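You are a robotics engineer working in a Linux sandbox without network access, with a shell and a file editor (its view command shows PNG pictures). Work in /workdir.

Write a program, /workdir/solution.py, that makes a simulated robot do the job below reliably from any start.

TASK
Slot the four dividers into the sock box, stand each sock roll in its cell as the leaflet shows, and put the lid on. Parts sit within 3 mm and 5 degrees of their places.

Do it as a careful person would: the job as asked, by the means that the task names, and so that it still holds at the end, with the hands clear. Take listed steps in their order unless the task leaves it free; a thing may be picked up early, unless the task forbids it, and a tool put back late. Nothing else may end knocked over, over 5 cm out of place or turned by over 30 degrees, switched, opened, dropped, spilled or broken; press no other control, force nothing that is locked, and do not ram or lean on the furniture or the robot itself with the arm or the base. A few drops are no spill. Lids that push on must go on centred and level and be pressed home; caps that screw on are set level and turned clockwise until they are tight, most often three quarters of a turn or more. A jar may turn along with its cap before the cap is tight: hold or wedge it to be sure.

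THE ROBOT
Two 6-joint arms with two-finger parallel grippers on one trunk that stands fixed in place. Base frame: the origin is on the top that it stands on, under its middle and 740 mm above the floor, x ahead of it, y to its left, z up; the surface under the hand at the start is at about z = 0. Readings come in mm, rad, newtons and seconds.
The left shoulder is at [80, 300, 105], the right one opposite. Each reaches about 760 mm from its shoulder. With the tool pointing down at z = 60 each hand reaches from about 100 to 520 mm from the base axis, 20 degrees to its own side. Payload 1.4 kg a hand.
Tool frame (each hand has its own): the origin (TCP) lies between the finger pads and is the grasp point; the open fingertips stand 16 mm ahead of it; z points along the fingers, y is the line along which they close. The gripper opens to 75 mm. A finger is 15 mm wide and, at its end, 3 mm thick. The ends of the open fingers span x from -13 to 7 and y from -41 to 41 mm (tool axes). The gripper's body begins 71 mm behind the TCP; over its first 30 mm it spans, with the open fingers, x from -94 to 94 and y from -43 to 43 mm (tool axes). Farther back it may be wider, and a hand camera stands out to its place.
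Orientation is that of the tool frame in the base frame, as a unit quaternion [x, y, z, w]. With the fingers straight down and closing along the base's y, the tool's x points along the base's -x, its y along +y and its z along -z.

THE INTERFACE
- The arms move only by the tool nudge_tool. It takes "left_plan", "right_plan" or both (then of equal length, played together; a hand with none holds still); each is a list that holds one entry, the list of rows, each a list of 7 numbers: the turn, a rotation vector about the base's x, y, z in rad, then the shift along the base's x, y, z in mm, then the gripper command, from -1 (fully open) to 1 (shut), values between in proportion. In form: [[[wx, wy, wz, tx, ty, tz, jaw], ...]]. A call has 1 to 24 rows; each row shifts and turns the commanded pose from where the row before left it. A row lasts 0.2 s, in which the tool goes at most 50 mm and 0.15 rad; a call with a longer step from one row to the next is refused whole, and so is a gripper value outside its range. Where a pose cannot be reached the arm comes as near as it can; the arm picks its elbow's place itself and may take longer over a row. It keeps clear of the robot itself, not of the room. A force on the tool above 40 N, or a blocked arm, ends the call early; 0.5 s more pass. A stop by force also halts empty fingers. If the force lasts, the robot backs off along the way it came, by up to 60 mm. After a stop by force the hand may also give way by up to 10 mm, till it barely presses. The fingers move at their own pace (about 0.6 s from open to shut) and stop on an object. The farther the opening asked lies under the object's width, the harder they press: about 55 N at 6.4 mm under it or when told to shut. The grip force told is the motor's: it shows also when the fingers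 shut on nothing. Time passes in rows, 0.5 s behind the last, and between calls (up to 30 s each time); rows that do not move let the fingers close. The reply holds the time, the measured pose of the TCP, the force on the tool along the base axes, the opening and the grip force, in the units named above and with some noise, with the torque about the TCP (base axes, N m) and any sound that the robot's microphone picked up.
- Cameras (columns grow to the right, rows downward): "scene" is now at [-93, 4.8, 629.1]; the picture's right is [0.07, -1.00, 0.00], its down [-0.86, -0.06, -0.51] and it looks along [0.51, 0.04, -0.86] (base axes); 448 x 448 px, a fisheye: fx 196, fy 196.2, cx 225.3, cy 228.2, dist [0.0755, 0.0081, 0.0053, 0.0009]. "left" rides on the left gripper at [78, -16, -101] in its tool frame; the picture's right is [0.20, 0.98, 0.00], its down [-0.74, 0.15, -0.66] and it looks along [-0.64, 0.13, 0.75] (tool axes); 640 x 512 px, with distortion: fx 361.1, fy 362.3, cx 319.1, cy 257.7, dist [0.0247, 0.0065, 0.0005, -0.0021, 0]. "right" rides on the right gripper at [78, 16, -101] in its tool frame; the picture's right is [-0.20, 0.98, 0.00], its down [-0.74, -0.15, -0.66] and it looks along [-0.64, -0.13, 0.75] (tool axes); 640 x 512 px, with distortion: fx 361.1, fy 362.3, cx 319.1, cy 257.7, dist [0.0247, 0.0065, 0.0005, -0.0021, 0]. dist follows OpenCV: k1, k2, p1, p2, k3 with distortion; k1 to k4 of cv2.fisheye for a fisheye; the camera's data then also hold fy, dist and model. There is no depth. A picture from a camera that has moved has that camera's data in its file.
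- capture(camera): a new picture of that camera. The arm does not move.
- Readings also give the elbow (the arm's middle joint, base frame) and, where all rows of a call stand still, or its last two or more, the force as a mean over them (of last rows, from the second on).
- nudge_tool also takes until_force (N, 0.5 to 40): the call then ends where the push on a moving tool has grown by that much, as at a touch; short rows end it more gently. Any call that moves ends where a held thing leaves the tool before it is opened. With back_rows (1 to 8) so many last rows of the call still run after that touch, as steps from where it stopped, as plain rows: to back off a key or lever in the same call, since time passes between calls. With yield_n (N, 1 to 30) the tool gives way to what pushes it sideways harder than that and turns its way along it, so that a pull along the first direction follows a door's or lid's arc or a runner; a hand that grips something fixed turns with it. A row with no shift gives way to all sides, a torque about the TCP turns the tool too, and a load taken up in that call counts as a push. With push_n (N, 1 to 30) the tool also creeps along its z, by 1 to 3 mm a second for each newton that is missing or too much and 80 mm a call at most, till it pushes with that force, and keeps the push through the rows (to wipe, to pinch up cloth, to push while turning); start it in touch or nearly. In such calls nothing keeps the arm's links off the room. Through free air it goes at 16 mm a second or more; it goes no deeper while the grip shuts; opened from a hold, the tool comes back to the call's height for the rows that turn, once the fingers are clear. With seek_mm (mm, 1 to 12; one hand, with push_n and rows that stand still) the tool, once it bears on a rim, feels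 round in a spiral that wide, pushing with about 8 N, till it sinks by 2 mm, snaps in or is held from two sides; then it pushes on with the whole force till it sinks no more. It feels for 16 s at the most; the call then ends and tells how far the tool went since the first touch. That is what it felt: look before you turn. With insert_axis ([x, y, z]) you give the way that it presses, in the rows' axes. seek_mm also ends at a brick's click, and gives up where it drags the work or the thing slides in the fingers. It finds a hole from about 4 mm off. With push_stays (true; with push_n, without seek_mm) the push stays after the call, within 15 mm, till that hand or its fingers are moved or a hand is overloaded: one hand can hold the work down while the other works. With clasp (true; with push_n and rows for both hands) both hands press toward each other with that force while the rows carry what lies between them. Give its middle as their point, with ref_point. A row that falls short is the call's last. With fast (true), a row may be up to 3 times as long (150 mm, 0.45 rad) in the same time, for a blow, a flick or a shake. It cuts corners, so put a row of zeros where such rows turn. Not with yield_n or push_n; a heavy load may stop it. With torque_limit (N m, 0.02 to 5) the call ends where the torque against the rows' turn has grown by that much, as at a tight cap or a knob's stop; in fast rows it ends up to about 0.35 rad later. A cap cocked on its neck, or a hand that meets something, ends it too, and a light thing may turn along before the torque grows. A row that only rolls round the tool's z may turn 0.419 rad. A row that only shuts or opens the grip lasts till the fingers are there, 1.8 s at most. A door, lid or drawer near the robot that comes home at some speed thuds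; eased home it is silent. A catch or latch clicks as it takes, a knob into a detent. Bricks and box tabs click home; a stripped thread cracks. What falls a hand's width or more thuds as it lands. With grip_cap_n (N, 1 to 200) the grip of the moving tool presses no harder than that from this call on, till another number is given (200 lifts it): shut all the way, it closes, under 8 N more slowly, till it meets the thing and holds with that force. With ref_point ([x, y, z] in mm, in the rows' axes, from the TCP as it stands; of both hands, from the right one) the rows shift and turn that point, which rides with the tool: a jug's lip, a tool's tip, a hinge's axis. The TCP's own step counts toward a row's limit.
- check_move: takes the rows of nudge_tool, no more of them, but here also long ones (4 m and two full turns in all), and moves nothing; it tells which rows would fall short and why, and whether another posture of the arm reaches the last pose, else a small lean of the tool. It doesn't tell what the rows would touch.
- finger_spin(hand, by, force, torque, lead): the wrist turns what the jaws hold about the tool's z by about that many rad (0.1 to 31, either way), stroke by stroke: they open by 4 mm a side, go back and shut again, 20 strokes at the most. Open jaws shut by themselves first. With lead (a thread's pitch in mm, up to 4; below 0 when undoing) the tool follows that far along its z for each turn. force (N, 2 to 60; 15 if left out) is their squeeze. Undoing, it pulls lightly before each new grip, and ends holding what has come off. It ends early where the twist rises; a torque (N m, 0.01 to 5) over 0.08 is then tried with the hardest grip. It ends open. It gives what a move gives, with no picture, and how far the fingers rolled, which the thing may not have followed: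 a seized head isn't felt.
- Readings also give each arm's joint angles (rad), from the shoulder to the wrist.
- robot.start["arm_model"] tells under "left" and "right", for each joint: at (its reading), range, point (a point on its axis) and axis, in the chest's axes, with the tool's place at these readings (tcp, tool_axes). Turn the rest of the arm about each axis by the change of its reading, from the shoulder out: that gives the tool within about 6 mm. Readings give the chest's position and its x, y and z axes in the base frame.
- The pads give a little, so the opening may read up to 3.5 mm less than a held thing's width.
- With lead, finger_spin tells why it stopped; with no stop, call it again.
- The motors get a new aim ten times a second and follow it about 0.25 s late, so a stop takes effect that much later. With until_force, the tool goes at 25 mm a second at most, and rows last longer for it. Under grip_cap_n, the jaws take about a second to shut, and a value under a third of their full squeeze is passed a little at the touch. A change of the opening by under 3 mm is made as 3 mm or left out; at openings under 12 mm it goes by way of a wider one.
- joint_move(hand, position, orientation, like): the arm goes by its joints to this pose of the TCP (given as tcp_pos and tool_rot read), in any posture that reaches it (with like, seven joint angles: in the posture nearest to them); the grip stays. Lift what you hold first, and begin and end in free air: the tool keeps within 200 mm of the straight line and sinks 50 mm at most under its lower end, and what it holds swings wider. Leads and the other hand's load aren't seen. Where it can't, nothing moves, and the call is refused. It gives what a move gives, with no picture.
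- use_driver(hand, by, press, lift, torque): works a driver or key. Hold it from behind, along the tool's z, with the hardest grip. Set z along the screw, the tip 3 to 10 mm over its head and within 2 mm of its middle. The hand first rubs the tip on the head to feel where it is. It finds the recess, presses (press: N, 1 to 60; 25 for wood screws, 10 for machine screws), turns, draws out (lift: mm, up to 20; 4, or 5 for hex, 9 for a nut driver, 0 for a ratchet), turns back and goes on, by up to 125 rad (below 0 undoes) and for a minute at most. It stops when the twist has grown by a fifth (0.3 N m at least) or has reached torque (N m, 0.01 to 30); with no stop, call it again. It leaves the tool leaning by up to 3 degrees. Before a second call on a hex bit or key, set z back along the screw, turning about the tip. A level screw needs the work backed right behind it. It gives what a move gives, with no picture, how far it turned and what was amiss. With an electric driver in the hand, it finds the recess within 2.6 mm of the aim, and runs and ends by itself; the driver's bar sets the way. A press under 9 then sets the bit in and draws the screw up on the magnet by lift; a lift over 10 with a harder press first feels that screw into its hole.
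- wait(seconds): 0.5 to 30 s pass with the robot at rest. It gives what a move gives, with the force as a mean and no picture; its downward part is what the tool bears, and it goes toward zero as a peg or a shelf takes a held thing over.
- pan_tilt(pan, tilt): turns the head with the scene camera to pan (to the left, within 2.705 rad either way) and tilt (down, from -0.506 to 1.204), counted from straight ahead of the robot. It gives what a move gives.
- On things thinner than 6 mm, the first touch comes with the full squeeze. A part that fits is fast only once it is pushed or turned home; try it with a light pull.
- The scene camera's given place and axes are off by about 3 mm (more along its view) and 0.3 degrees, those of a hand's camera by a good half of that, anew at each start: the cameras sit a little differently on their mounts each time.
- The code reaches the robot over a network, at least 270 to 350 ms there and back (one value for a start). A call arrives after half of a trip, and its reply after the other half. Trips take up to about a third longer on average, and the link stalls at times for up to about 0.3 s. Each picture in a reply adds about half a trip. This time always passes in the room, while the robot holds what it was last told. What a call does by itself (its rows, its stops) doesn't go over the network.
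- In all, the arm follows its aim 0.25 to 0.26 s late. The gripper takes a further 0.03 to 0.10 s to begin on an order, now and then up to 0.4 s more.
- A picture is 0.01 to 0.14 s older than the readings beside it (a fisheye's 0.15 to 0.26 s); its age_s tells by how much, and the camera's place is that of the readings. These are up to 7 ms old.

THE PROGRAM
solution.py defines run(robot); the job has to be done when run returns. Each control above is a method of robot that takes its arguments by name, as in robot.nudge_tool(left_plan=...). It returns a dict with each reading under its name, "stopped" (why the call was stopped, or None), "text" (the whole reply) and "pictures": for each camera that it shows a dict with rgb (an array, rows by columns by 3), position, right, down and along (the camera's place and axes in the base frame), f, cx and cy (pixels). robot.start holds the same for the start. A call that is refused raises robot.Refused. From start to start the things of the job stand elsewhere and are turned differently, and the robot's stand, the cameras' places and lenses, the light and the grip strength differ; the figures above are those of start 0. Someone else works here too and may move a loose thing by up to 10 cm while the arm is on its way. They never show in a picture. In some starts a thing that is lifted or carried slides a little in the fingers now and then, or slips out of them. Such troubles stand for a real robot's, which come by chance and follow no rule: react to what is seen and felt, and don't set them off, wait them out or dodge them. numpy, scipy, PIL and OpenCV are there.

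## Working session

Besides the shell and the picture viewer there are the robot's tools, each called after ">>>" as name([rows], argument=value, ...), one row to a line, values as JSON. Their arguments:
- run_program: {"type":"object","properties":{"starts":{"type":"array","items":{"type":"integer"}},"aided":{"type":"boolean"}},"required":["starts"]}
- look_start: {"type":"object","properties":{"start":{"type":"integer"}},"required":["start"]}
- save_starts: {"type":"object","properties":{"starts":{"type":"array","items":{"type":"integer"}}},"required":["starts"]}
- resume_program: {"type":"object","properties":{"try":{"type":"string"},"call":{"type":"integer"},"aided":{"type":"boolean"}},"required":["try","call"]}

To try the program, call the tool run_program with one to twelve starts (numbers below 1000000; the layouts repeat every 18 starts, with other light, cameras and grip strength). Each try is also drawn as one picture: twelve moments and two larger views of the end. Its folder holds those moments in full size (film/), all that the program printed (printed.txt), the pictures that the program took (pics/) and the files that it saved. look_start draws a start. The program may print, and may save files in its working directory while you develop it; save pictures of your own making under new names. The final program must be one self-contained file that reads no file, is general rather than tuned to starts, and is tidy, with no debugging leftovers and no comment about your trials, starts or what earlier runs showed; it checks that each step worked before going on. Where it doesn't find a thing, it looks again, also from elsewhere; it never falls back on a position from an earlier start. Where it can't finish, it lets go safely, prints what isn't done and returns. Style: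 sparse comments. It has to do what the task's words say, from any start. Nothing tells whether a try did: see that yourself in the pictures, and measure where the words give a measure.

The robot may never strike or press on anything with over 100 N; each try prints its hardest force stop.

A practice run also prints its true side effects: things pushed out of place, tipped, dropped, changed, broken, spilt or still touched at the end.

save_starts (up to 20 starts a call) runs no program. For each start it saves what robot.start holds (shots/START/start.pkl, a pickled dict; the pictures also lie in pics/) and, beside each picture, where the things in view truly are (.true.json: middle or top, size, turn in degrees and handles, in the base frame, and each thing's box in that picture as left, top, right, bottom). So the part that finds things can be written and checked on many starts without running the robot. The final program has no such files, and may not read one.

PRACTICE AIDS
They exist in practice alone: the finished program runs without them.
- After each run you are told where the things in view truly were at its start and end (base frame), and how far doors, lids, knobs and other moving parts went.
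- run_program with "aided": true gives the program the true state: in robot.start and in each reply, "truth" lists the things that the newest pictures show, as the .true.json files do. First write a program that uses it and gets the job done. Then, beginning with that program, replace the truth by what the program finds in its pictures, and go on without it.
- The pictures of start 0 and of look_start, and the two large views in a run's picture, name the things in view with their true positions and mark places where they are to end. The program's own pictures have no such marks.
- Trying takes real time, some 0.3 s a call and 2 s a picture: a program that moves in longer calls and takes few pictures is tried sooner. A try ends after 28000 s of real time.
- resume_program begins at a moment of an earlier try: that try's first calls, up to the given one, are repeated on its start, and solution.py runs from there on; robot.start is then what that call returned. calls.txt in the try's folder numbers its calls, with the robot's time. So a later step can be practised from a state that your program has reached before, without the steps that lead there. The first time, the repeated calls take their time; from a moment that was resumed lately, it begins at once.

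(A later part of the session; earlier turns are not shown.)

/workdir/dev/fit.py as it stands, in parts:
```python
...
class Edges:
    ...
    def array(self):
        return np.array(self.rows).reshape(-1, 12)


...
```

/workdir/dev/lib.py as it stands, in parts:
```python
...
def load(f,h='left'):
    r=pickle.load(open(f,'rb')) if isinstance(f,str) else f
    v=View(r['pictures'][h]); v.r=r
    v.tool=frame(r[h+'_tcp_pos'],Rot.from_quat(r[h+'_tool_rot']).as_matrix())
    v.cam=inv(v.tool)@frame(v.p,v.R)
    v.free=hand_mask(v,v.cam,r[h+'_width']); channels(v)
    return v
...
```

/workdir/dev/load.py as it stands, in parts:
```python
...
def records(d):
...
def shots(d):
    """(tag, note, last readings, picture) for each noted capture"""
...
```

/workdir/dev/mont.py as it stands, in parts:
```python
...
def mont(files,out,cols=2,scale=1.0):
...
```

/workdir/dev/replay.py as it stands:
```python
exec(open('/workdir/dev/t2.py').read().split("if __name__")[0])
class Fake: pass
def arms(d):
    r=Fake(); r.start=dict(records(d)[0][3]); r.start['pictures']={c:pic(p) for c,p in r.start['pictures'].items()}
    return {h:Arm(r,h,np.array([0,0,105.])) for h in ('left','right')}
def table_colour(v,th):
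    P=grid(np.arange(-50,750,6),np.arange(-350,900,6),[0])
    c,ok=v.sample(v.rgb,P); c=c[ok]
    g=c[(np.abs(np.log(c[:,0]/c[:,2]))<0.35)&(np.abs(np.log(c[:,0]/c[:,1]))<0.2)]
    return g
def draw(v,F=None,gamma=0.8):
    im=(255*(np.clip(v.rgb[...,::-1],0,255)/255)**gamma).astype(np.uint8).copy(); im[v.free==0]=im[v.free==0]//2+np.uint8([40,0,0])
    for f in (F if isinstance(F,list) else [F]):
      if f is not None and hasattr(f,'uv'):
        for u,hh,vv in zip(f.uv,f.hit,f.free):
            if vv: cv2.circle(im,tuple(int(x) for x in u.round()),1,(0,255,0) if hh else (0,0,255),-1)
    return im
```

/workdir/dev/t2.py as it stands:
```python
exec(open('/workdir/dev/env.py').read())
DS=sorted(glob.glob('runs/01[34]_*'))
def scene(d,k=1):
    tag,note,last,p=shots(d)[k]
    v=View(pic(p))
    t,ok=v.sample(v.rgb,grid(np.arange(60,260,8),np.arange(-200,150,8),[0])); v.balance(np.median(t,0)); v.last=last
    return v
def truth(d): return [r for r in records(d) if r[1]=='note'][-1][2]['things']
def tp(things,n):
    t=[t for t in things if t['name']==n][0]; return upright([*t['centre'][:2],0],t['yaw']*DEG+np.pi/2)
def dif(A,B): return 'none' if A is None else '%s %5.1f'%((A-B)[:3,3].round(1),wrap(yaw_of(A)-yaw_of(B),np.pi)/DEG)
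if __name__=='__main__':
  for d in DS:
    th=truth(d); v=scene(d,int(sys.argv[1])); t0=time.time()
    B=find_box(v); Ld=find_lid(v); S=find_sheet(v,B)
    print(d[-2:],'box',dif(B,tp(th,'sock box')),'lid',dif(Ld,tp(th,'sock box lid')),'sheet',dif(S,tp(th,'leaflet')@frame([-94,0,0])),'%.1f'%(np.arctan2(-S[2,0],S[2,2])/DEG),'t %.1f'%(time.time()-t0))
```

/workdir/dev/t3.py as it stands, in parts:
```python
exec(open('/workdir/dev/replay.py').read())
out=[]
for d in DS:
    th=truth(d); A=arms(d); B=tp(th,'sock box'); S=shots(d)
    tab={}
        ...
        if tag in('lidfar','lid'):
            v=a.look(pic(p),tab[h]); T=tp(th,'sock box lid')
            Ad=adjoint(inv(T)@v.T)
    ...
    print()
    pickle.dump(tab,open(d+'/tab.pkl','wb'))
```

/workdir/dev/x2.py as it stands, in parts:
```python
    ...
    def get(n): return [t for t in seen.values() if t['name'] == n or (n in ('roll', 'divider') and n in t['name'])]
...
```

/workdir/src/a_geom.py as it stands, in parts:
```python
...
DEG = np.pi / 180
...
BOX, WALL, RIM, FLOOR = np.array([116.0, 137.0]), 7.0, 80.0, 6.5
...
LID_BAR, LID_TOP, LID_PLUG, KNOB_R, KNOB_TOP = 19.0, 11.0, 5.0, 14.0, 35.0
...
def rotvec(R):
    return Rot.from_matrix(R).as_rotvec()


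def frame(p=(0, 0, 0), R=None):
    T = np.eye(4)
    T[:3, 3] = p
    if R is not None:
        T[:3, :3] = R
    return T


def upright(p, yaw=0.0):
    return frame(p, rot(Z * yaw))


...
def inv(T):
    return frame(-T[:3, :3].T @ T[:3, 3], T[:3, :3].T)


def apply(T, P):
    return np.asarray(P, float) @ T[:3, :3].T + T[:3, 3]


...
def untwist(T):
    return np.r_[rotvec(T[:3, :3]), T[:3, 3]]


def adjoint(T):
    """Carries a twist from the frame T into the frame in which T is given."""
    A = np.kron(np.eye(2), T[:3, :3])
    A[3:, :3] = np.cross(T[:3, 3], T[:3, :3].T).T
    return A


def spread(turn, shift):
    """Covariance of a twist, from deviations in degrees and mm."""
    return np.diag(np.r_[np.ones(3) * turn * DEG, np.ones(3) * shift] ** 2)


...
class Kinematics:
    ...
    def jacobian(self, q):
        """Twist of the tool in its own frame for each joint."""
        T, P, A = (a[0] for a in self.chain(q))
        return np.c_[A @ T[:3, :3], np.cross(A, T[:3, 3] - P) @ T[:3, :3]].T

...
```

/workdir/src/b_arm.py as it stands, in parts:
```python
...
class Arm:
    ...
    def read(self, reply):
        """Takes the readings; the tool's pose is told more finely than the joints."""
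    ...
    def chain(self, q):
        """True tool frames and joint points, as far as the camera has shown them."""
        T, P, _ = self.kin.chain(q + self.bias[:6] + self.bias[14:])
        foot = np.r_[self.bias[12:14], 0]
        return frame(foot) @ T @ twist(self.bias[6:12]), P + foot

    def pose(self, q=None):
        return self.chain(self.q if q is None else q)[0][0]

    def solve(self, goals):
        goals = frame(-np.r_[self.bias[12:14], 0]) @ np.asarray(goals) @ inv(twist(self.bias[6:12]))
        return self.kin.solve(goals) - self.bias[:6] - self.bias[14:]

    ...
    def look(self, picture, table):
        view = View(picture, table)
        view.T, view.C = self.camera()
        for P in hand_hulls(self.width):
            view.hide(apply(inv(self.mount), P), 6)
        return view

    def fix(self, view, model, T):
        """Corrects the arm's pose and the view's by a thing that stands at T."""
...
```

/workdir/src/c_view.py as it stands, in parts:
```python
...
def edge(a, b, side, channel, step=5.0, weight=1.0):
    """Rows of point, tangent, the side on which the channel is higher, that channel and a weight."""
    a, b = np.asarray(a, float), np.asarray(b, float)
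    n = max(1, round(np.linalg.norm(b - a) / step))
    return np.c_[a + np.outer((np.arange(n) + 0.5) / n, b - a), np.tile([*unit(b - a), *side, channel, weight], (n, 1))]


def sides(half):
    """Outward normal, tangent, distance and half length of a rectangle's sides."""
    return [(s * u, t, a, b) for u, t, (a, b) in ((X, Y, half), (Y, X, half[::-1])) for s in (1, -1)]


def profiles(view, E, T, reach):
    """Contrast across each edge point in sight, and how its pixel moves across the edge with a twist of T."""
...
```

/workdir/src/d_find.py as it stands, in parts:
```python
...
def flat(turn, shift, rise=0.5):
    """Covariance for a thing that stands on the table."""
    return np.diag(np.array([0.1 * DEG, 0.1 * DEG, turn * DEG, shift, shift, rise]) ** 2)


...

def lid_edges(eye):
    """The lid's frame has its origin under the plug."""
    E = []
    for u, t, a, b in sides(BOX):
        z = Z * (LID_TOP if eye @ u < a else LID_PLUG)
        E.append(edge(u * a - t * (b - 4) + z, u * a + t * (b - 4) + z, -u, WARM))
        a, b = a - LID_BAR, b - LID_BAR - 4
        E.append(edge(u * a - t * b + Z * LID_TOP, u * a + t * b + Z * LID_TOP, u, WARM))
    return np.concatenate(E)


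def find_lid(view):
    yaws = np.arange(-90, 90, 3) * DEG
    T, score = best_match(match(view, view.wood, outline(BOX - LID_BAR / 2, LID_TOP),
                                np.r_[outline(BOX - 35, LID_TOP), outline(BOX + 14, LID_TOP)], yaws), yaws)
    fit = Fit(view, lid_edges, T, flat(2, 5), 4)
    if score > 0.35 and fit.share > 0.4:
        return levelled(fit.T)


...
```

View /tmp/m.png

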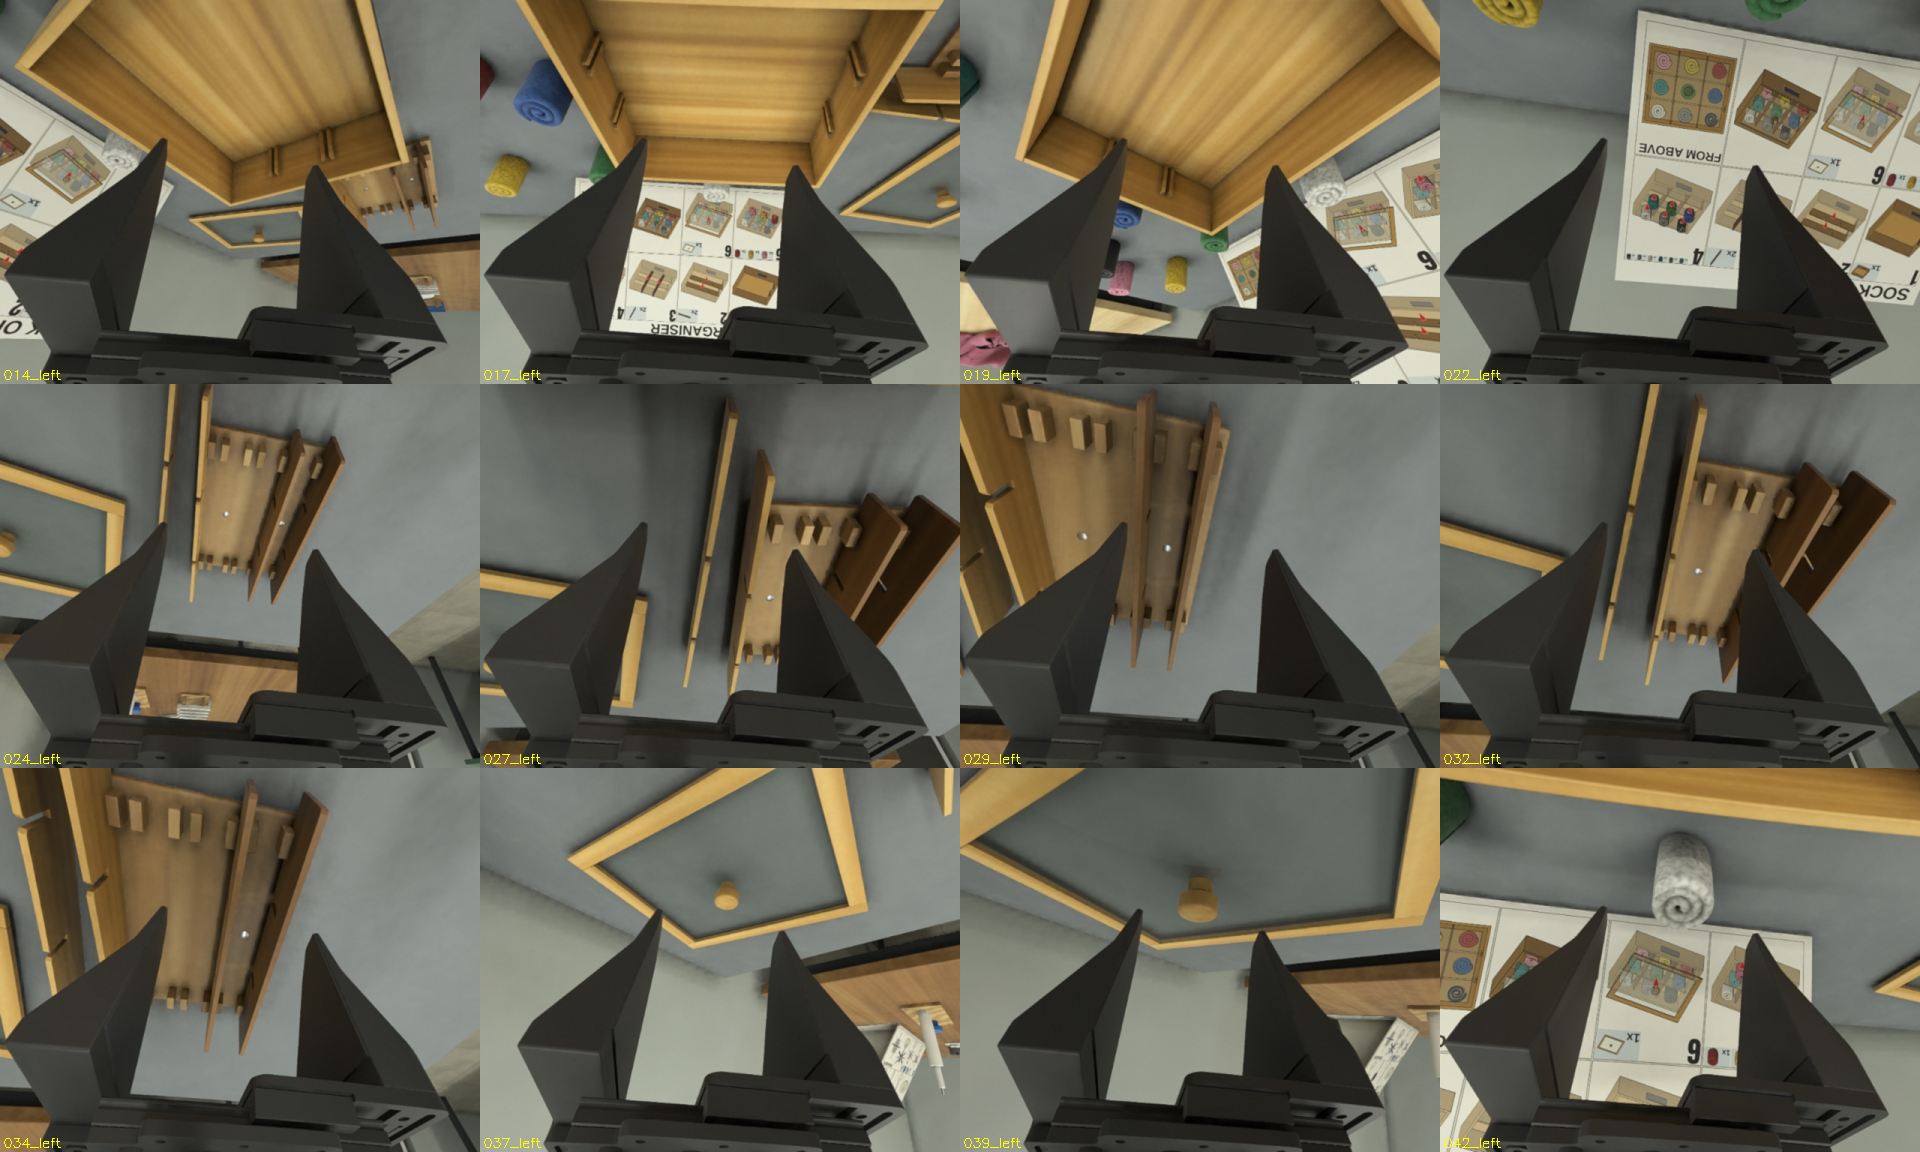

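```bash
cd /workdir && cat > dev/t11.py <<'E'
exec(open('/workdir/dev/replay.py').read())
def replay(d,upto):
    th=truth(d); A=arms(d); B=tp(th,'sock box'); tab=pickle.load(open(d+'/tab.pkl','rb'))
    for tag,note,last,p in shots(d):
        h=note['cam']
        if h=='scene': continue
        a=A[h]; a.read(last); v=a.look(pic(p),tab[h])
        if tag=='box': a.fix(v,box_edges,B)
        if tag in upto: yield tag,note,a,v,th,p
if __name__=='__main__':
  ims=[]
  for d in DS[1:5]:
    for tag,note,a,v,th,p in replay(d,('lidfar',)):
        T=tp(th,'sock box lid'); Ad=adjoint(inv(T)@v.T)
        F=Fit(v,lid_edges,T,flat(1,5)+Ad@v.C@Ad.T,30)
        im=cv2.resize(cv2.imread(p['file'])[:290],None,fx=1.5,fy=1.5,interpolation=cv2.INTER_CUBIC)
        for u,hh,vv in zip(F.uv,F.hit,F.free):
            if vv: cv2.circle(im,tuple(int(x) for x in ((u+.5)*1.5-.5).round()),1,(0,255,0) if hh else (0,0,255),-1)
        ims.append(im)
  mont(ims,'/tmp/m.png',2)
E
python3 dev/t11.py
```

```text
(no output)
```

View /tmp/m.png

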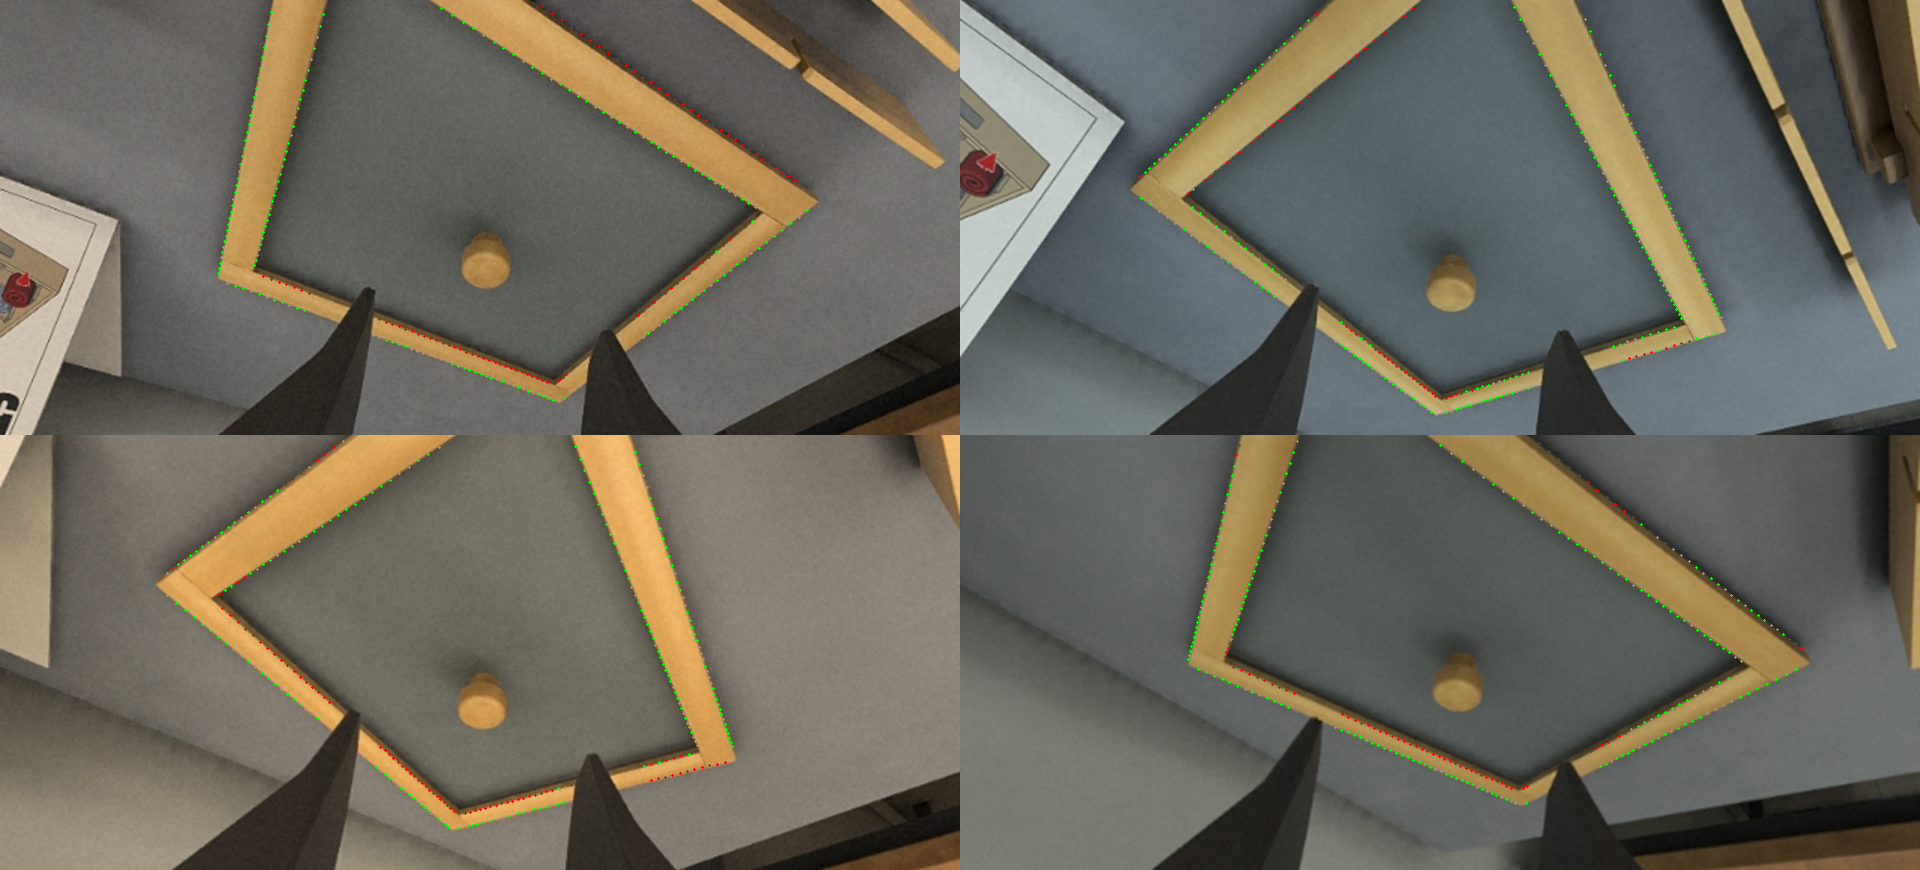

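```bash
cd /workdir && cat > dev/t12.py <<'E'
exec(open('/workdir/dev/t11.py').read().split("if __name__")[0])
from scipy.optimize import least_squares
def model(par):
    A,Bh,wa,wb=par
    def m(eye):
        E=[]
        for u,t,a,b in sides(np.array([A,Bh])):
            w=wa if abs(u[0])>0.5 else wb
            z=Z*11
            E.append(edge(u*a-t*(100)+z,u*a+t*100+z,-u,LIGHT))
            E.append(edge(u*(a-w)-t*90+z,u*(a-w)+t*90+z,u,LIGHT))
        return np.concatenate(E)
    return m
data=[]
for d in DS:
    for tag,note,a,v,th,p in replay(d,('lidfar','lid')):
        T=tp(th,'sock box lid'); Ad=adjoint(inv(T)@v.T)
        data.append((d,tag,v,T,Ad@v.C@Ad.T))
par=np.array([116,137,20,20.])
for it in range(3):
    HH=np.zeros((4,4)); gg=np.zeros(4); sh=[]
    for d,tag,v,T,C in data:
        F=Fit(v,model(par),T,flat(1,5)+C+spread(1,5),30)
        if F.hits<50: continue
        sh.append(F.share)
        TT=inv(v.T)@F.T
        E,uv,g,free,J=profiles(v,model(par)(None),TT,4)
        k=1+np.argmax(g[:,1:-1],1); a,b,c=(g[np.arange(len(g)),k+i] for i in(-1,0,1))
        ok=free&(b>0.05)&(b>=np.maximum(a,c)); off=k-4+0.5*(a-c)/np.minimum(a-2*b+c,-1e-6)
        side=E[:,6:9]; out=np.sign(E[:,:3])*np.abs(side); mv=(J[:,3:]*out).sum(1)
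        isx=np.abs(side[:,0])>0.5; inner=(side*out).sum(1)>0
        Jp=np.c_[mv*isx,mv*~isx,-mv*isx*inner,-mv*~isx*inner]
        w=ok/(1+(off/1.5)**2)
        JJ=np.c_[J,Jp]; H=JJ.T@(JJ*w[:,None]); G=JJ.T@(w*off); H[:6,:6]+=np.linalg.inv(spread(5,50))
        S=H[6:,:6]@np.linalg.inv(H[:6,:6]); HH+=H[6:,6:]-S@H[:6,6:]; gg+=G[6:]-S@G[:6]
        if it==2: print(d[-2:],tag,F.hits,'%.2f'%F.share,(F.T-T)[:3,3].round(1),(rotvec(F.T[:3,:3]@T[:3,:3].T)/DEG).round(1))
    HH[1,1]+=1e6
    par=par+np.linalg.solve(HH,gg); print(par,np.mean(sh))
E
python3 dev/t12.py
```

```text
[116.07 137.    19.23  19.33] 0.7478357575238423
[115.93 137.    18.9   19.01] 0.930946430222745
18 lidfar 255 1.00 [-2.2  5.4  6.3] [ 1.3 -0.   0.4]
18 lid 174 0.98 [-1.6  4.8  6.5] [ 1.4 -0.1 -0. ]
19 lidfar 230 1.00 [-3.1  2.8 -1. ] [1.2 0.5 0.2]
19 lid 179 0.97 [-5.2  0.8 -1.4] [1.6 0.5 0.3]
20 lidfar 230 0.97 [-1.1  5.7  4.5] [ 1.1 -0.   0.2]
20 lid 165 0.99 [-1.9  6.2  4. ] [ 0.9 -0.1  0.3]
21 lidfar 226 0.95 [-3.7  3.5  3.1] [1.5 0.2 0.2]
21 lid 170 1.00 [-4.8  5.   2.8] [1.5 0.1 0.6]
22 lidfar 235 1.00 [-1.3  1.6  2.9] [ 0.7  0.1 -0.1]
22 lid 161 0.99 [-0.8  0.7  4.3] [ 0.9  0.  -0. ]
23 lidfar 236 1.00 [-6.5  8.2  3.4] [ 1.2  0.1 -0.4]
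23 lid 158 0.99 [-7.9  8.4  3.5] [ 1.4 -0.  -0.3]
24 lidfar 248 0.99 [-2.4  5.5  3.9] [1.2 0.1 0.2]
24 lid 170 1.00 [-3.5  6.4  3.9] [ 1.2 -0.1  0.3]
25 lidfar 258 1.00 [-4.   4.1  5.7] [ 1.2  0.1 -0.2]
25 lid 162 0.96 [-4.5  5.5  6.4] [ 1.1  0.  -0.2]
26 lidfar 241 0.99 [-3.2  5.2 -0.4] [ 0.8  0.4 -0. ]
26 lid 166 0.98 [-1.8  5.1  0.3] [ 0.5 -0.  -0. ]
27 lidfar 236 1.00 [-2.9  7.1  2.1] [ 1.  -0.  -0.2]
27 lid 155 0.92 [-4.8  6.7  2. ] [ 0.7 -0.1 -0.2]
28 lidfar 254 1.00 [-0.2  2.4  6.4] [1.1 0.  0.3]
28 lid 155 0.98 [-1.1 -5.9 11.5] [ 0.8 -0.5 -0.6]
29 lidfar 233 1.00 [-1.6  0.3  3. ] [1.  0.3 0. ]
29 lid 161 0.96 [-1.2  0.   3.6] [ 0.8  0.  -0.1]
30 lidfar 237 1.00 [-2.   5.3  0.3] [1.  0.1 0.4]
30 lid 159 0.98 [3.5 0.4 2.8] [ 0.9 -0.3 -0. ]
31 lidfar 222 1.00 [-0.5  0.7  4.4] [0.7 0.  0.1]
31 lid 167 1.00 [-4.4 -2.  12.5] [ 0.9 -0.8 -0.1]
32 lidfar 209 1.00 [ 2.  -1.2  7. ] [ 0.8 -0.2 -0.4]
32 lid 159 1.00 [ 0.6 -2.9 11.1] [ 0.9 -0.5 -0.6]
33 lidfar 240 0.99 [-0.9  0.3 -0.2] [0.8 0.2 0. ]
33 lid 183 0.97 [-1.9 -0.3  0.1] [0.9 0.3 0.2]
34 lidfar 263 1.00 [-0.6 -2.1  2.1] [ 0.1 -0.2  0. ]
35 lidfar 237 0.99 [-4.1  8.4  4.6] [ 1.2  0.2 -0.2]
35 lid 184 1.00 [-4.6  9.3  4.1] [ 1.4 -0.  -0. ]
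[115.89 137.    18.86  18.95] 0.987408978668406
```

```bash
cd /workdir && python3 - <<'E'
import re
s=open('src/d_find.py').read()
old=s[s.index('def lid_edges'):s.index('def find_lid')]
new='''def lid_edges(eye):
    """The lid's frame has its origin under the plug."""
    return frame_edges(BOX, LID_BAR, LID_TOP)


'''
s=s.replace(old,new)
s=s.replace('''def lid_edges''','''def frame_edges(half, bar, z):
    """Both borders of a wooden frame's lit top."""
    return np.concatenate([edge(u * (a - d) - t * (b - d - 3) + Z * z, u * (a - d) + t * (b - d - 3) + Z * z, u * s, LIGHT)
                           for u, t, a, b in sides(half) for d, s in ((0, -1), (bar, 1))])


def lid_edges''')
open('src/d_find.py','w').write(s)
E
cat > dev/t13.py <<'E'
exec(open('/workdir/dev/t11.py').read().split("if __name__")[0])
out=[]
for d in DS:
    th=truth(d); A=arms(d); B=tp(th,'sock box'); tab=pickle.load(open(d+'/tab.pkl','rb')); rows=[]
    for tag,note,last,p in shots(d):
        h=note['cam']
        if h=='scene' or tag not in('box','lid','lidfar'): continue
        a=A[h]; a.read(last); v=a.look(pic(p),tab[h])
        T,m=(B,box_edges) if tag=='box' else (tp(th,'sock box lid'),lid_edges)
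        Ad=adjoint(inv(T)@v.T)
        F=Fit(v,m,T,Ad@v.C@Ad.T+spread(1,5),50)
        if F.hits<60 or F.share<0.6: print('bad',d,tag,F.hits,F.share); continue
        F2=Fit(v,m,F.T,spread(10,100),0)
        rel=inv(v.T)@F2.T
        cam=T@inv(rel); Aa=adjoint(rel)
        C=Aa@(F2.C+np.diag(np.array([0.02*DEG,0.02*DEG,(0.3 if tag!='box' else 0.05)*DEG,0.3,0.3,0.3])**2))@Aa.T
        rows.append((h,tag,a.q.copy(),cam,C,a.mount))
        if tag=='box': a.fix(v,box_edges,B)
    out.append((d,rows,{h:A[h].kin for h in A}))
pickle.dump([(d,r) for d,r,k in out],open('dev/poses.pkl','wb'))
E
python3 dev/t13.py
cat > dev/t14.py <<'E'
exec(open('/workdir/dev/replay.py').read())
from scipy.optimize import minimize
data=pickle.load(open('dev/poses.pkl','rb')); kin=arms(DS[0])['left'].kin
def torques(q,pt):
    T,P,A=(a[0] for a in kin.chain(q)); c=apply(T,pt)
    return (np.cross(c-P,-Z)*A).sum(1)/100
S=[]
for d,rows in data:
    e=[];H=[];Cs=[];F=[];qs=[]
    for h,tag,q,cam,C,mount in rows:
        if h!='left': continue
        T=kin.pose(q); J=adjoint(inv(mount))@kin.jacobian(q)
        e.append(untwist(inv(T@mount)@cam)); Cs.append(C); qs.append(q)
        H.append(np.c_[J,adjoint(inv(mount))@np.c_[np.eye(6),np.r_[np.zeros((3,3)),T[:3,:3].T]]])
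        t=torques(q,[0,0,-90]); t2=torques(q,[78,-16,-101])
        F.append(np.c_[J[:,1:5]*t[1:5],J[:,5]*t2[5],J[:,1:],J[:,3:5]*np.tanh(t[3:5]/0.1)]*DEG)
        if d==DS[0]: print(tag,q,t,t2)
    S.append((np.concatenate(e),H,Cs,np.concatenate(F),qs))
from scipy.linalg import block_diag
def nll(p,cols,show=False):
    s=np.exp(p); st=np.r_[s[:6]*DEG,np.full(3,s[6]*DEG),np.full(3,s[7]),s[8],s[8],0.1]
    play=np.r_[s[9],s[10],s[10],s[11],s[12],s[13]]*DEG
    A=0;b=0;c=0;ld=0
    for e,H,Cs,F,qs in S:
        HH=np.concatenate(H); F=F[:,cols]
        K=HH@np.diag(st**2)@HH.T+block_diag(*[C*s[14]**2+h[:,:6]@np.diag(play**2)@h[:,:6].T for C,h in zip(Cs,H)])
        Ki=np.linalg.inv(K); ld+=np.linalg.slogdet(K)[1]; A=A+F.T@Ki@F; b=b+F.T@Ki@e; c+=e@Ki@e
    x=np.linalg.solve(A,b) if len(cols) else np.zeros(0)
    if show: print('stds',s.round(2)); print('mean',x.round(3),'+-',np.sqrt(np.diag(np.linalg.inv(A))).round(3) if len(cols) else '')
    return 0.5*(c-(b@x if len(cols) else 0)+ld)
for cols in ([],[0,1,2,3,4],[5,6,7,8,9],list(range(10)),list(range(12))):
    r=minimize(nll,np.log([.5,.5,.5,1,1,2,1,2,4,.15,.15,.15,.15,.15,1]),args=(cols,),method='L-BFGS-B',bounds=[(-5,3)]*15)
    print(cols,'nll %.1f'%r.fun); nll(r.x,cols,True)
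E
OMP_NUM_THREADS=1 python3 dev/t14.py
```

```text
box [ 0.41 -0.17  1.72  1.46  1.89  1.19] [ 0.    2.03  2.48  0.04  0.14 -0.  ] [ 0.    1.9   2.35 -0.08  0.91 -0.06]
box [ 0.09 -0.46  1.84  1.42  1.54 -0.07] [ 0.    1.2   2.38  0.09 -0.01 -0.  ] [ 0.    0.42  1.6  -0.69  0.09 -0.06]
box [ 0.01 -0.09  1.69  1.46  1.41 -1.1 ] [ 0.    2.16  2.39 -0.07 -0.27  0.  ] [ 0.    1.67  1.9  -0.57 -0.9  -0.03]
lidfar [-0.62  0.69  0.75  1.27  1.59  0.04] [0.   4.26 2.59 0.25 0.   0.  ] [ 0.    3.52  1.85 -0.5   0.17 -0.07]
lid [-0.66  0.87  0.83  0.84  1.57  0.  ] [ 0.    5.02  3.    0.49  0.   -0.  ] [ 0.    4.31  2.29 -0.21  0.13 -0.09]
[] nll -739.6
stds [0.54 0.01 0.43 1.99 1.56 2.22 0.01 1.46 6.49 0.16 0.24 0.13 0.45 0.01 1.55]
mean [] +- 
[0, 1, 2, 3, 4] nll -769.2
stds [0.54 0.01 0.45 2.02 1.56 2.15 0.01 1.46 6.61 0.13 0.15 0.17 0.43 0.01 1.64]
mean [ 0.09 -0.08  0.41 -0.18 -4.77] +- [0.01 0.06 0.18 0.39 1.4 ]
[5, 6, 7, 8, 9] nll -745.9
stds [0.56 0.01 0.43 1.98 1.48 2.05 0.01 1.46 6.54 0.15 0.22 0.15 0.45 0.01 1.57]
mean [ 0.17 -0.15  0.25  0.53  0.92] +- [0.06 0.15 0.47 0.35 0.48]
[0, 1, 2, 3, 4, 5, 6, 7, 8, 9] nll -787.9
stds [0.48 0.01 0.45 1.98 1.48 2.04 0.01 1.47 6.55 0.15 0.14 0.15 0.44 0.01 1.54]
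mean [ 0.18  0.2   0.03 -0.29 -4.68 -0.57 -0.42  0.24  0.49  0.54] +- [0.02 0.23 0.2  0.39 1.44 0.11 0.6  0.47 0.35 0.49]
[0, 1, 2, 3, 4, 5, 6, 7, 8, 9, 10, 11] nll -793.8
stds [0.48 0.01 0.46 1.97 1.46 2.04 0.01 1.43 6.55 0.15 0.13 0.13 0.42 0.01 1.58]
mean [ 0.18  0.32 -0.59 -4.03 -4.4  -0.57 -0.68  0.21  0.44  0.55  0.16  0.85] +- [0.02 0.23 0.3  1.64 1.45 0.11 0.6  0.47 0.35 0.49 0.06 0.36]
```

```bash
cd /workdir && cat > dev/t14b.py <<'E'
src=open('/workdir/dev/t14.py').read()
src=src.replace("for d,rows in data:\n","""def lastway(d):
    out=[];w=None
    for n,name,kw,r in records(d):
        if name=='nudge_tool' and 'left_plan' in kw:
            rows=[x for x in kw['left_plan'][0] if np.abs(x[:6]).max()>0]
            if rows: w=np.array(rows[-1][:6])
            q=np.array(r['left_joint angles'])[Kinematics.JOINTS]
        if name=='note' and kw.get('cam')=='left':
            R=kin.pose(q)[:3,:3]; out.append((q,np.linalg.solve(kin.jacobian(q),np.r_[w[:3]@R,w[3:]@R])))
    return out
for d,rows in data:
    LW=lastway(d)
""").replace("J[:,3:5]*np.tanh(t[3:5]/0.1)]","J[:,3:5]*np.tanh(t[3:5]/0.1),J*np.tanh(min(LW,key=lambda w:np.abs(w[0]-q).sum())[1]/0.003),J[:,3:5]*np.tanh(t2[3:5]/0.3),J[:,3:5]*t2[3:5],J[:,3:5]*np.tanh(t[3:5]/0.03)]")
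src=src.replace("for cols in ([],[0,1,2,3,4],[5,6,7,8,9],list(range(10)),list(range(12))):","for cols in ([0,5],[0,5,12,13,14,15,16,17],[0,5,10,11],[0,5,18,19],[0,5,20,21],[0,5,22,23],[0,5,4],[0,5,4,10,11,20,21]):")
exec(src)
E
OMP_NUM_THREADS=1 python3 dev/t14b.py
```

```text
box [ 0.41 -0.17  1.72  1.46  1.89  1.19] [ 0.    2.03  2.48  0.04  0.14 -0.  ] [ 0.    1.9   2.35 -0.08  0.91 -0.06]
box [ 0.09 -0.46  1.84  1.42  1.54 -0.07] [ 0.    1.2   2.38  0.09 -0.01 -0.  ] [ 0.    0.42  1.6  -0.69  0.09 -0.06]
box [ 0.01 -0.09  1.69  1.46  1.41 -1.1 ] [ 0.    2.16  2.39 -0.07 -0.27  0.  ] [ 0.    1.67  1.9  -0.57 -0.9  -0.03]
lidfar [-0.62  0.69  0.75  1.27  1.59  0.04] [0.   4.26 2.59 0.25 0.   0.  ] [ 0.    3.52  1.85 -0.5   0.17 -0.07]
lid [-0.66  0.87  0.83  0.84  1.57  0.  ] [ 0.    5.02  3.    0.49  0.   -0.  ] [ 0.    4.31  2.29 -0.21  0.13 -0.09]
[0, 5] nll -779.1
stds [0.48 0.01 0.47 1.98 1.55 2.17 0.01 1.44 6.55 0.15 0.14 0.14 0.46 0.01 1.59]
mean [ 0.19 -0.59] +- [0.02 0.09]
[0, 5, 12, 13, 14, 15, 16, 17] nll -798.5
stds [0.47 0.01 0.45 1.99 1.55 2.16 0.05 1.52 6.57 0.11 0.11 0.12 0.46 0.01 1.68]
mean [ 0.25 -0.69 -0.1  -0.09  0.06  0.01 -0.01 -0.07] +- [0.02 0.09 0.02 0.04 0.03 0.02 0.06 0.03]
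[0, 5, 10, 11] nll -781.6
stds [0.49 0.01 0.47 1.98 1.55 2.17 0.01 1.42 6.57 0.15 0.13 0.14 0.45 0.01 1.61]
mean [ 0.19 -0.56  0.08 -0.04] +- [0.02 0.09 0.04 0.09]
[0, 5, 18, 19] nll -786.4
stds [0.47 0.01 0.48 2.01 1.56 2.16 0.01 1.41 6.55 0.15 0.13 0.12 0.45 0.01 1.61]
mean [ 0.2  -0.62  0.22 -0.12] +- [0.02 0.09 0.06 0.07]
[0, 5, 20, 21] nll -782.4
stds [0.48 0.01 0.47 2.   1.55 2.16 0.01 1.44 6.56 0.16 0.14 0.13 0.46 0.01 1.6 ]
mean [ 0.2  -0.6   0.19 -0.03] +- [0.02 0.09 0.07 0.09]
[0, 5, 22, 23] nll -782.7
stds [0.49 0.01 0.47 1.98 1.55 2.17 0.01 1.4  6.57 0.15 0.13 0.13 0.45 0.01 1.61]
mean [ 0.19 -0.57  0.06 -0.09] +- [0.02 0.09 0.03 0.08]
[0, 5, 4] nll -785.2
stds [0.48 0.01 0.46 1.99 1.55 2.1  0.01 1.46 6.55 0.15 0.14 0.15 0.45 0.01 1.54]
mean [ 0.19 -0.59 -5.05] +- [0.02 0.09 1.41]
[0, 5, 4, 10, 11, 20, 21] nll -789.9
stds [0.48 0.01 0.46 2.01 1.55 2.09 0.01 1.45 6.57 0.15 0.14 0.13 0.44 0.01 1.57]
mean [ 0.19 -0.58 -5.14  0.05 -0.19  0.18  0.18] +- [0.02 0.09 1.44 0.04 0.37 0.08 0.37]
```

```bash
cd /workdir && cat > dev/t14c.py <<'E'
exec(open('/workdir/dev/replay.py').read())
from scipy.optimize import minimize
from scipy.linalg import block_diag
data=pickle.load(open('dev/poses.pkl','rb')); kin=arms(DS[0])['left'].kin
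def torques(q,pt):
    T,P,A=(a[0] for a in kin.chain(q)); c=apply(T,pt)
    return (np.cross(c-P,-Z)*A).sum(1)/100
S=[]
for d,rows in data:
    e=[];G=[];Cs=[]
    for h,tag,q,cam,C,mount in rows:
        if h!='left': continue
        T=kin.pose(q); Am=adjoint(inv(mount)); J=Am@kin.jacobian(q)*DEG
        e.append(untwist(inv(T@mount)@cam)); Cs.append(C)
        t=torques(q,[0,0,-90]); t2=torques(q,[78,-16,-101]); Ab=adjoint(inv(T@mount)@frame(kin.base)); A1=adjoint(inv(T@mount)@upright(kin.base,kin.axis[0,2]*q[0]))
        g={'z%d'%j:J[:,j:j+1] for j in range(6)}
        g.update({'g%d'%j:J[:,j:j+1]*(q[j]-kin.home[j]) for j in range(6)})
        g.update({'t%d'%j:J[:,j:j+1]*t[j] for j in range(1,5)})
        g.update(mr=Am[:,:3]*DEG,ms=Am[:,3:],foot=Ab[:,3:5],fz=Ab[:,5:],tilt=Ab[:,:2]*DEG,roll1=A1[:,:1]*DEG,len1=A1[:,3:5])
        G.append(g)
    S.append((np.concatenate(e),G,Cs))
def nll(p,rand,play,mean,show=False):
    s=np.exp(p); A=0;b=0;c=0;ld=0
    for e,G,Cs in S:
        HH=np.concatenate([np.concatenate([g[k]*x for k,x in zip(rand,s)],1) for g in G])
        F=np.concatenate([np.concatenate([g[k] for k in mean],1) for g in G])
        P=[np.concatenate([g[k]*x for k,x in zip(play,s[len(rand):])],1) for g in G]
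        K=HH@HH.T+block_diag(*[C*s[-1]**2+h@h.T for C,h in zip(Cs,P)])
        Ki=np.linalg.inv(K); ld+=np.linalg.slogdet(K)[1]; A=A+F.T@Ki@F; b=b+F.T@Ki@e; c+=e@Ki@e
    x=np.linalg.solve(A,b)
    if show: print(' stds',dict(zip(rand+['p'+k for k in play]+['C'],s.round(2).tolist()))); print(' mean',mean,x.round(2),'+-',np.sqrt(np.diag(np.linalg.inv(A))).round(2))
    return 0.5*(c-b@x+ld)
R0=['z0','z1','z2','z3','z4','z5','ms','foot']; P0=['z0','z1','z2','z3','z4']
for rand,mean in ((R0,['z1','t1']),(R0,['z1','t1','tilt']),(R0,['z1','t1','roll1','len1','foot','fz']),(R0,['z1','t1','g0','g1','g2','g3','g4','g5']),(R0+['tilt'],['z1','t1']),(R0+['g0','g4','g5'],['z1','t1']),(R0+['roll1','len1','t1','fz'],['z1','t1'])):
    n=len(rand)+len(P0)+1
    r=minimize(nll,np.log(np.r_[np.full(len(rand),1.),np.full(len(P0),.2),1.5]),args=(rand,P0,mean),method='L-BFGS-B',bounds=[(-5,3)]*n,options=dict(maxiter=40))
    print('nll %.1f'%r.fun); nll(r.x,rand,P0,mean,True)
E
OMP_NUM_THREADS=1 python3 dev/t14c.py
```

```text
nll -779.7
 stds {'z0': 0.48, 'z1': 0.01, 'z2': 0.47, 'z3': 1.98, 'z4': 1.55, 'z5': 2.17, 'ms': 1.45, 'foot': 6.53, 'pz0': 0.15, 'pz1': 0.16, 'pz2': 0.1, 'pz3': 0.15, 'pz4': 0.46, 'C': 1.57}
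 mean ['z1', 't1'] [-0.59  0.19] +- [0.09 0.02]
nll -887.1
 stds {'z0': 0.48, 'z1': 0.01, 'z2': 0.47, 'z3': 2.04, 'z4': 1.6, 'z5': 2.19, 'ms': 1.69, 'foot': 7.0, 'pz0': 0.12, 'pz1': 0.13, 'pz2': 0.01, 'pz3': 0.15, 'pz4': 0.21, 'C': 1.28}
 mean ['z1', 't1', 'tilt'] [ 0.04  0.19 -0.02 -0.92] +- [0.09 0.02 0.05 0.05]
nll -802.6
 stds {'z0': 0.43, 'z1': 0.01, 'z2': 0.45, 'z3': 2.02, 'z4': 1.8, 'z5': 2.07, 'ms': 1.49, 'foot': 6.52, 'pz0': 0.14, 'pz1': 0.17, 'pz2': 0.04, 'pz3': 0.14, 'pz4': 0.5, 'C': 1.38}
 mean ['z1', 't1', 'roll1', 'len1', 'foot', 'fz'] [-0.76  0.2  -0.6   1.87 -4.62 -0.93 -0.42 -0.72] +- [0.1  0.02 0.14 0.47 0.99 1.6  1.56 0.53]
nll -798.0
 stds {'z0': 0.5, 'z1': 0.01, 'z2': 0.44, 'z3': 2.02, 'z4': 1.55, 'z5': 2.19, 'ms': 1.53, 'foot': 6.59, 'pz0': 0.14, 'pz1': 0.17, 'pz2': 0.07, 'pz3': 0.16, 'pz4': 0.47, 'C': 1.35}
 mean ['z1', 't1', 'g0', 'g1', 'g2', 'g3', 'g4', 'g5'] [-0.64  0.19  0.29  0.16  0.21 -0.17  0.43  0.09] +- [0.53 0.15 0.05 0.39 0.11 0.21 0.27 0.03]
nll -843.8
 stds {'z0': 0.48, 'z1': 0.12, 'z2': 0.5, 'z3': 2.01, 'z4': 1.64, 'z5': 2.19, 'ms': 1.56, 'foot': 6.99, 'tilt': 0.62, 'pz0': 0.11, 'pz1': 0.12, 'pz2': 0.01, 'pz3': 0.15, 'pz4': 0.2, 'C': 1.28}
 mean ['z1', 't1'] [-0.05  0.18] +- [0.09 0.02]
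nll -780.9
 stds {'z0': 0.51, 'z1': 0.01, 'z2': 0.49, 'z3': 1.97, 'z4': 1.56, 'z5': 2.18, 'ms': 1.46, 'foot': 6.49, 'g0': 0.19, 'g4': 0.01, 'g5': 0.01, 'pz0': 0.15, 'pz1': 0.16, 'pz2': 0.09, 'pz3': 0.16, 'pz4': 0.46, 'C': 1.48}
 mean ['z1', 't1'] [-0.64  0.2 ] +- [0.09 0.02]
nll -790.4
 stds {'z0': 0.4, 'z1': 0.01, 'z2': 0.52, 'z3': 1.95, 'z4': 1.53, 'z5': 2.17, 'ms': 1.48, 'foot': 6.6, 'roll1': 0.01, 'len1': 1.72, 't1': 0.01, 'fz': 0.01, 'pz0': 0.16, 'pz1': 0.18, 'pz2': 0.01, 'pz3': 0.15, 'pz4': 0.49, 'C': 1.3}
 mean ['z1', 't1'] [-0.72  0.2 ] +- [0.09 0.02]
```

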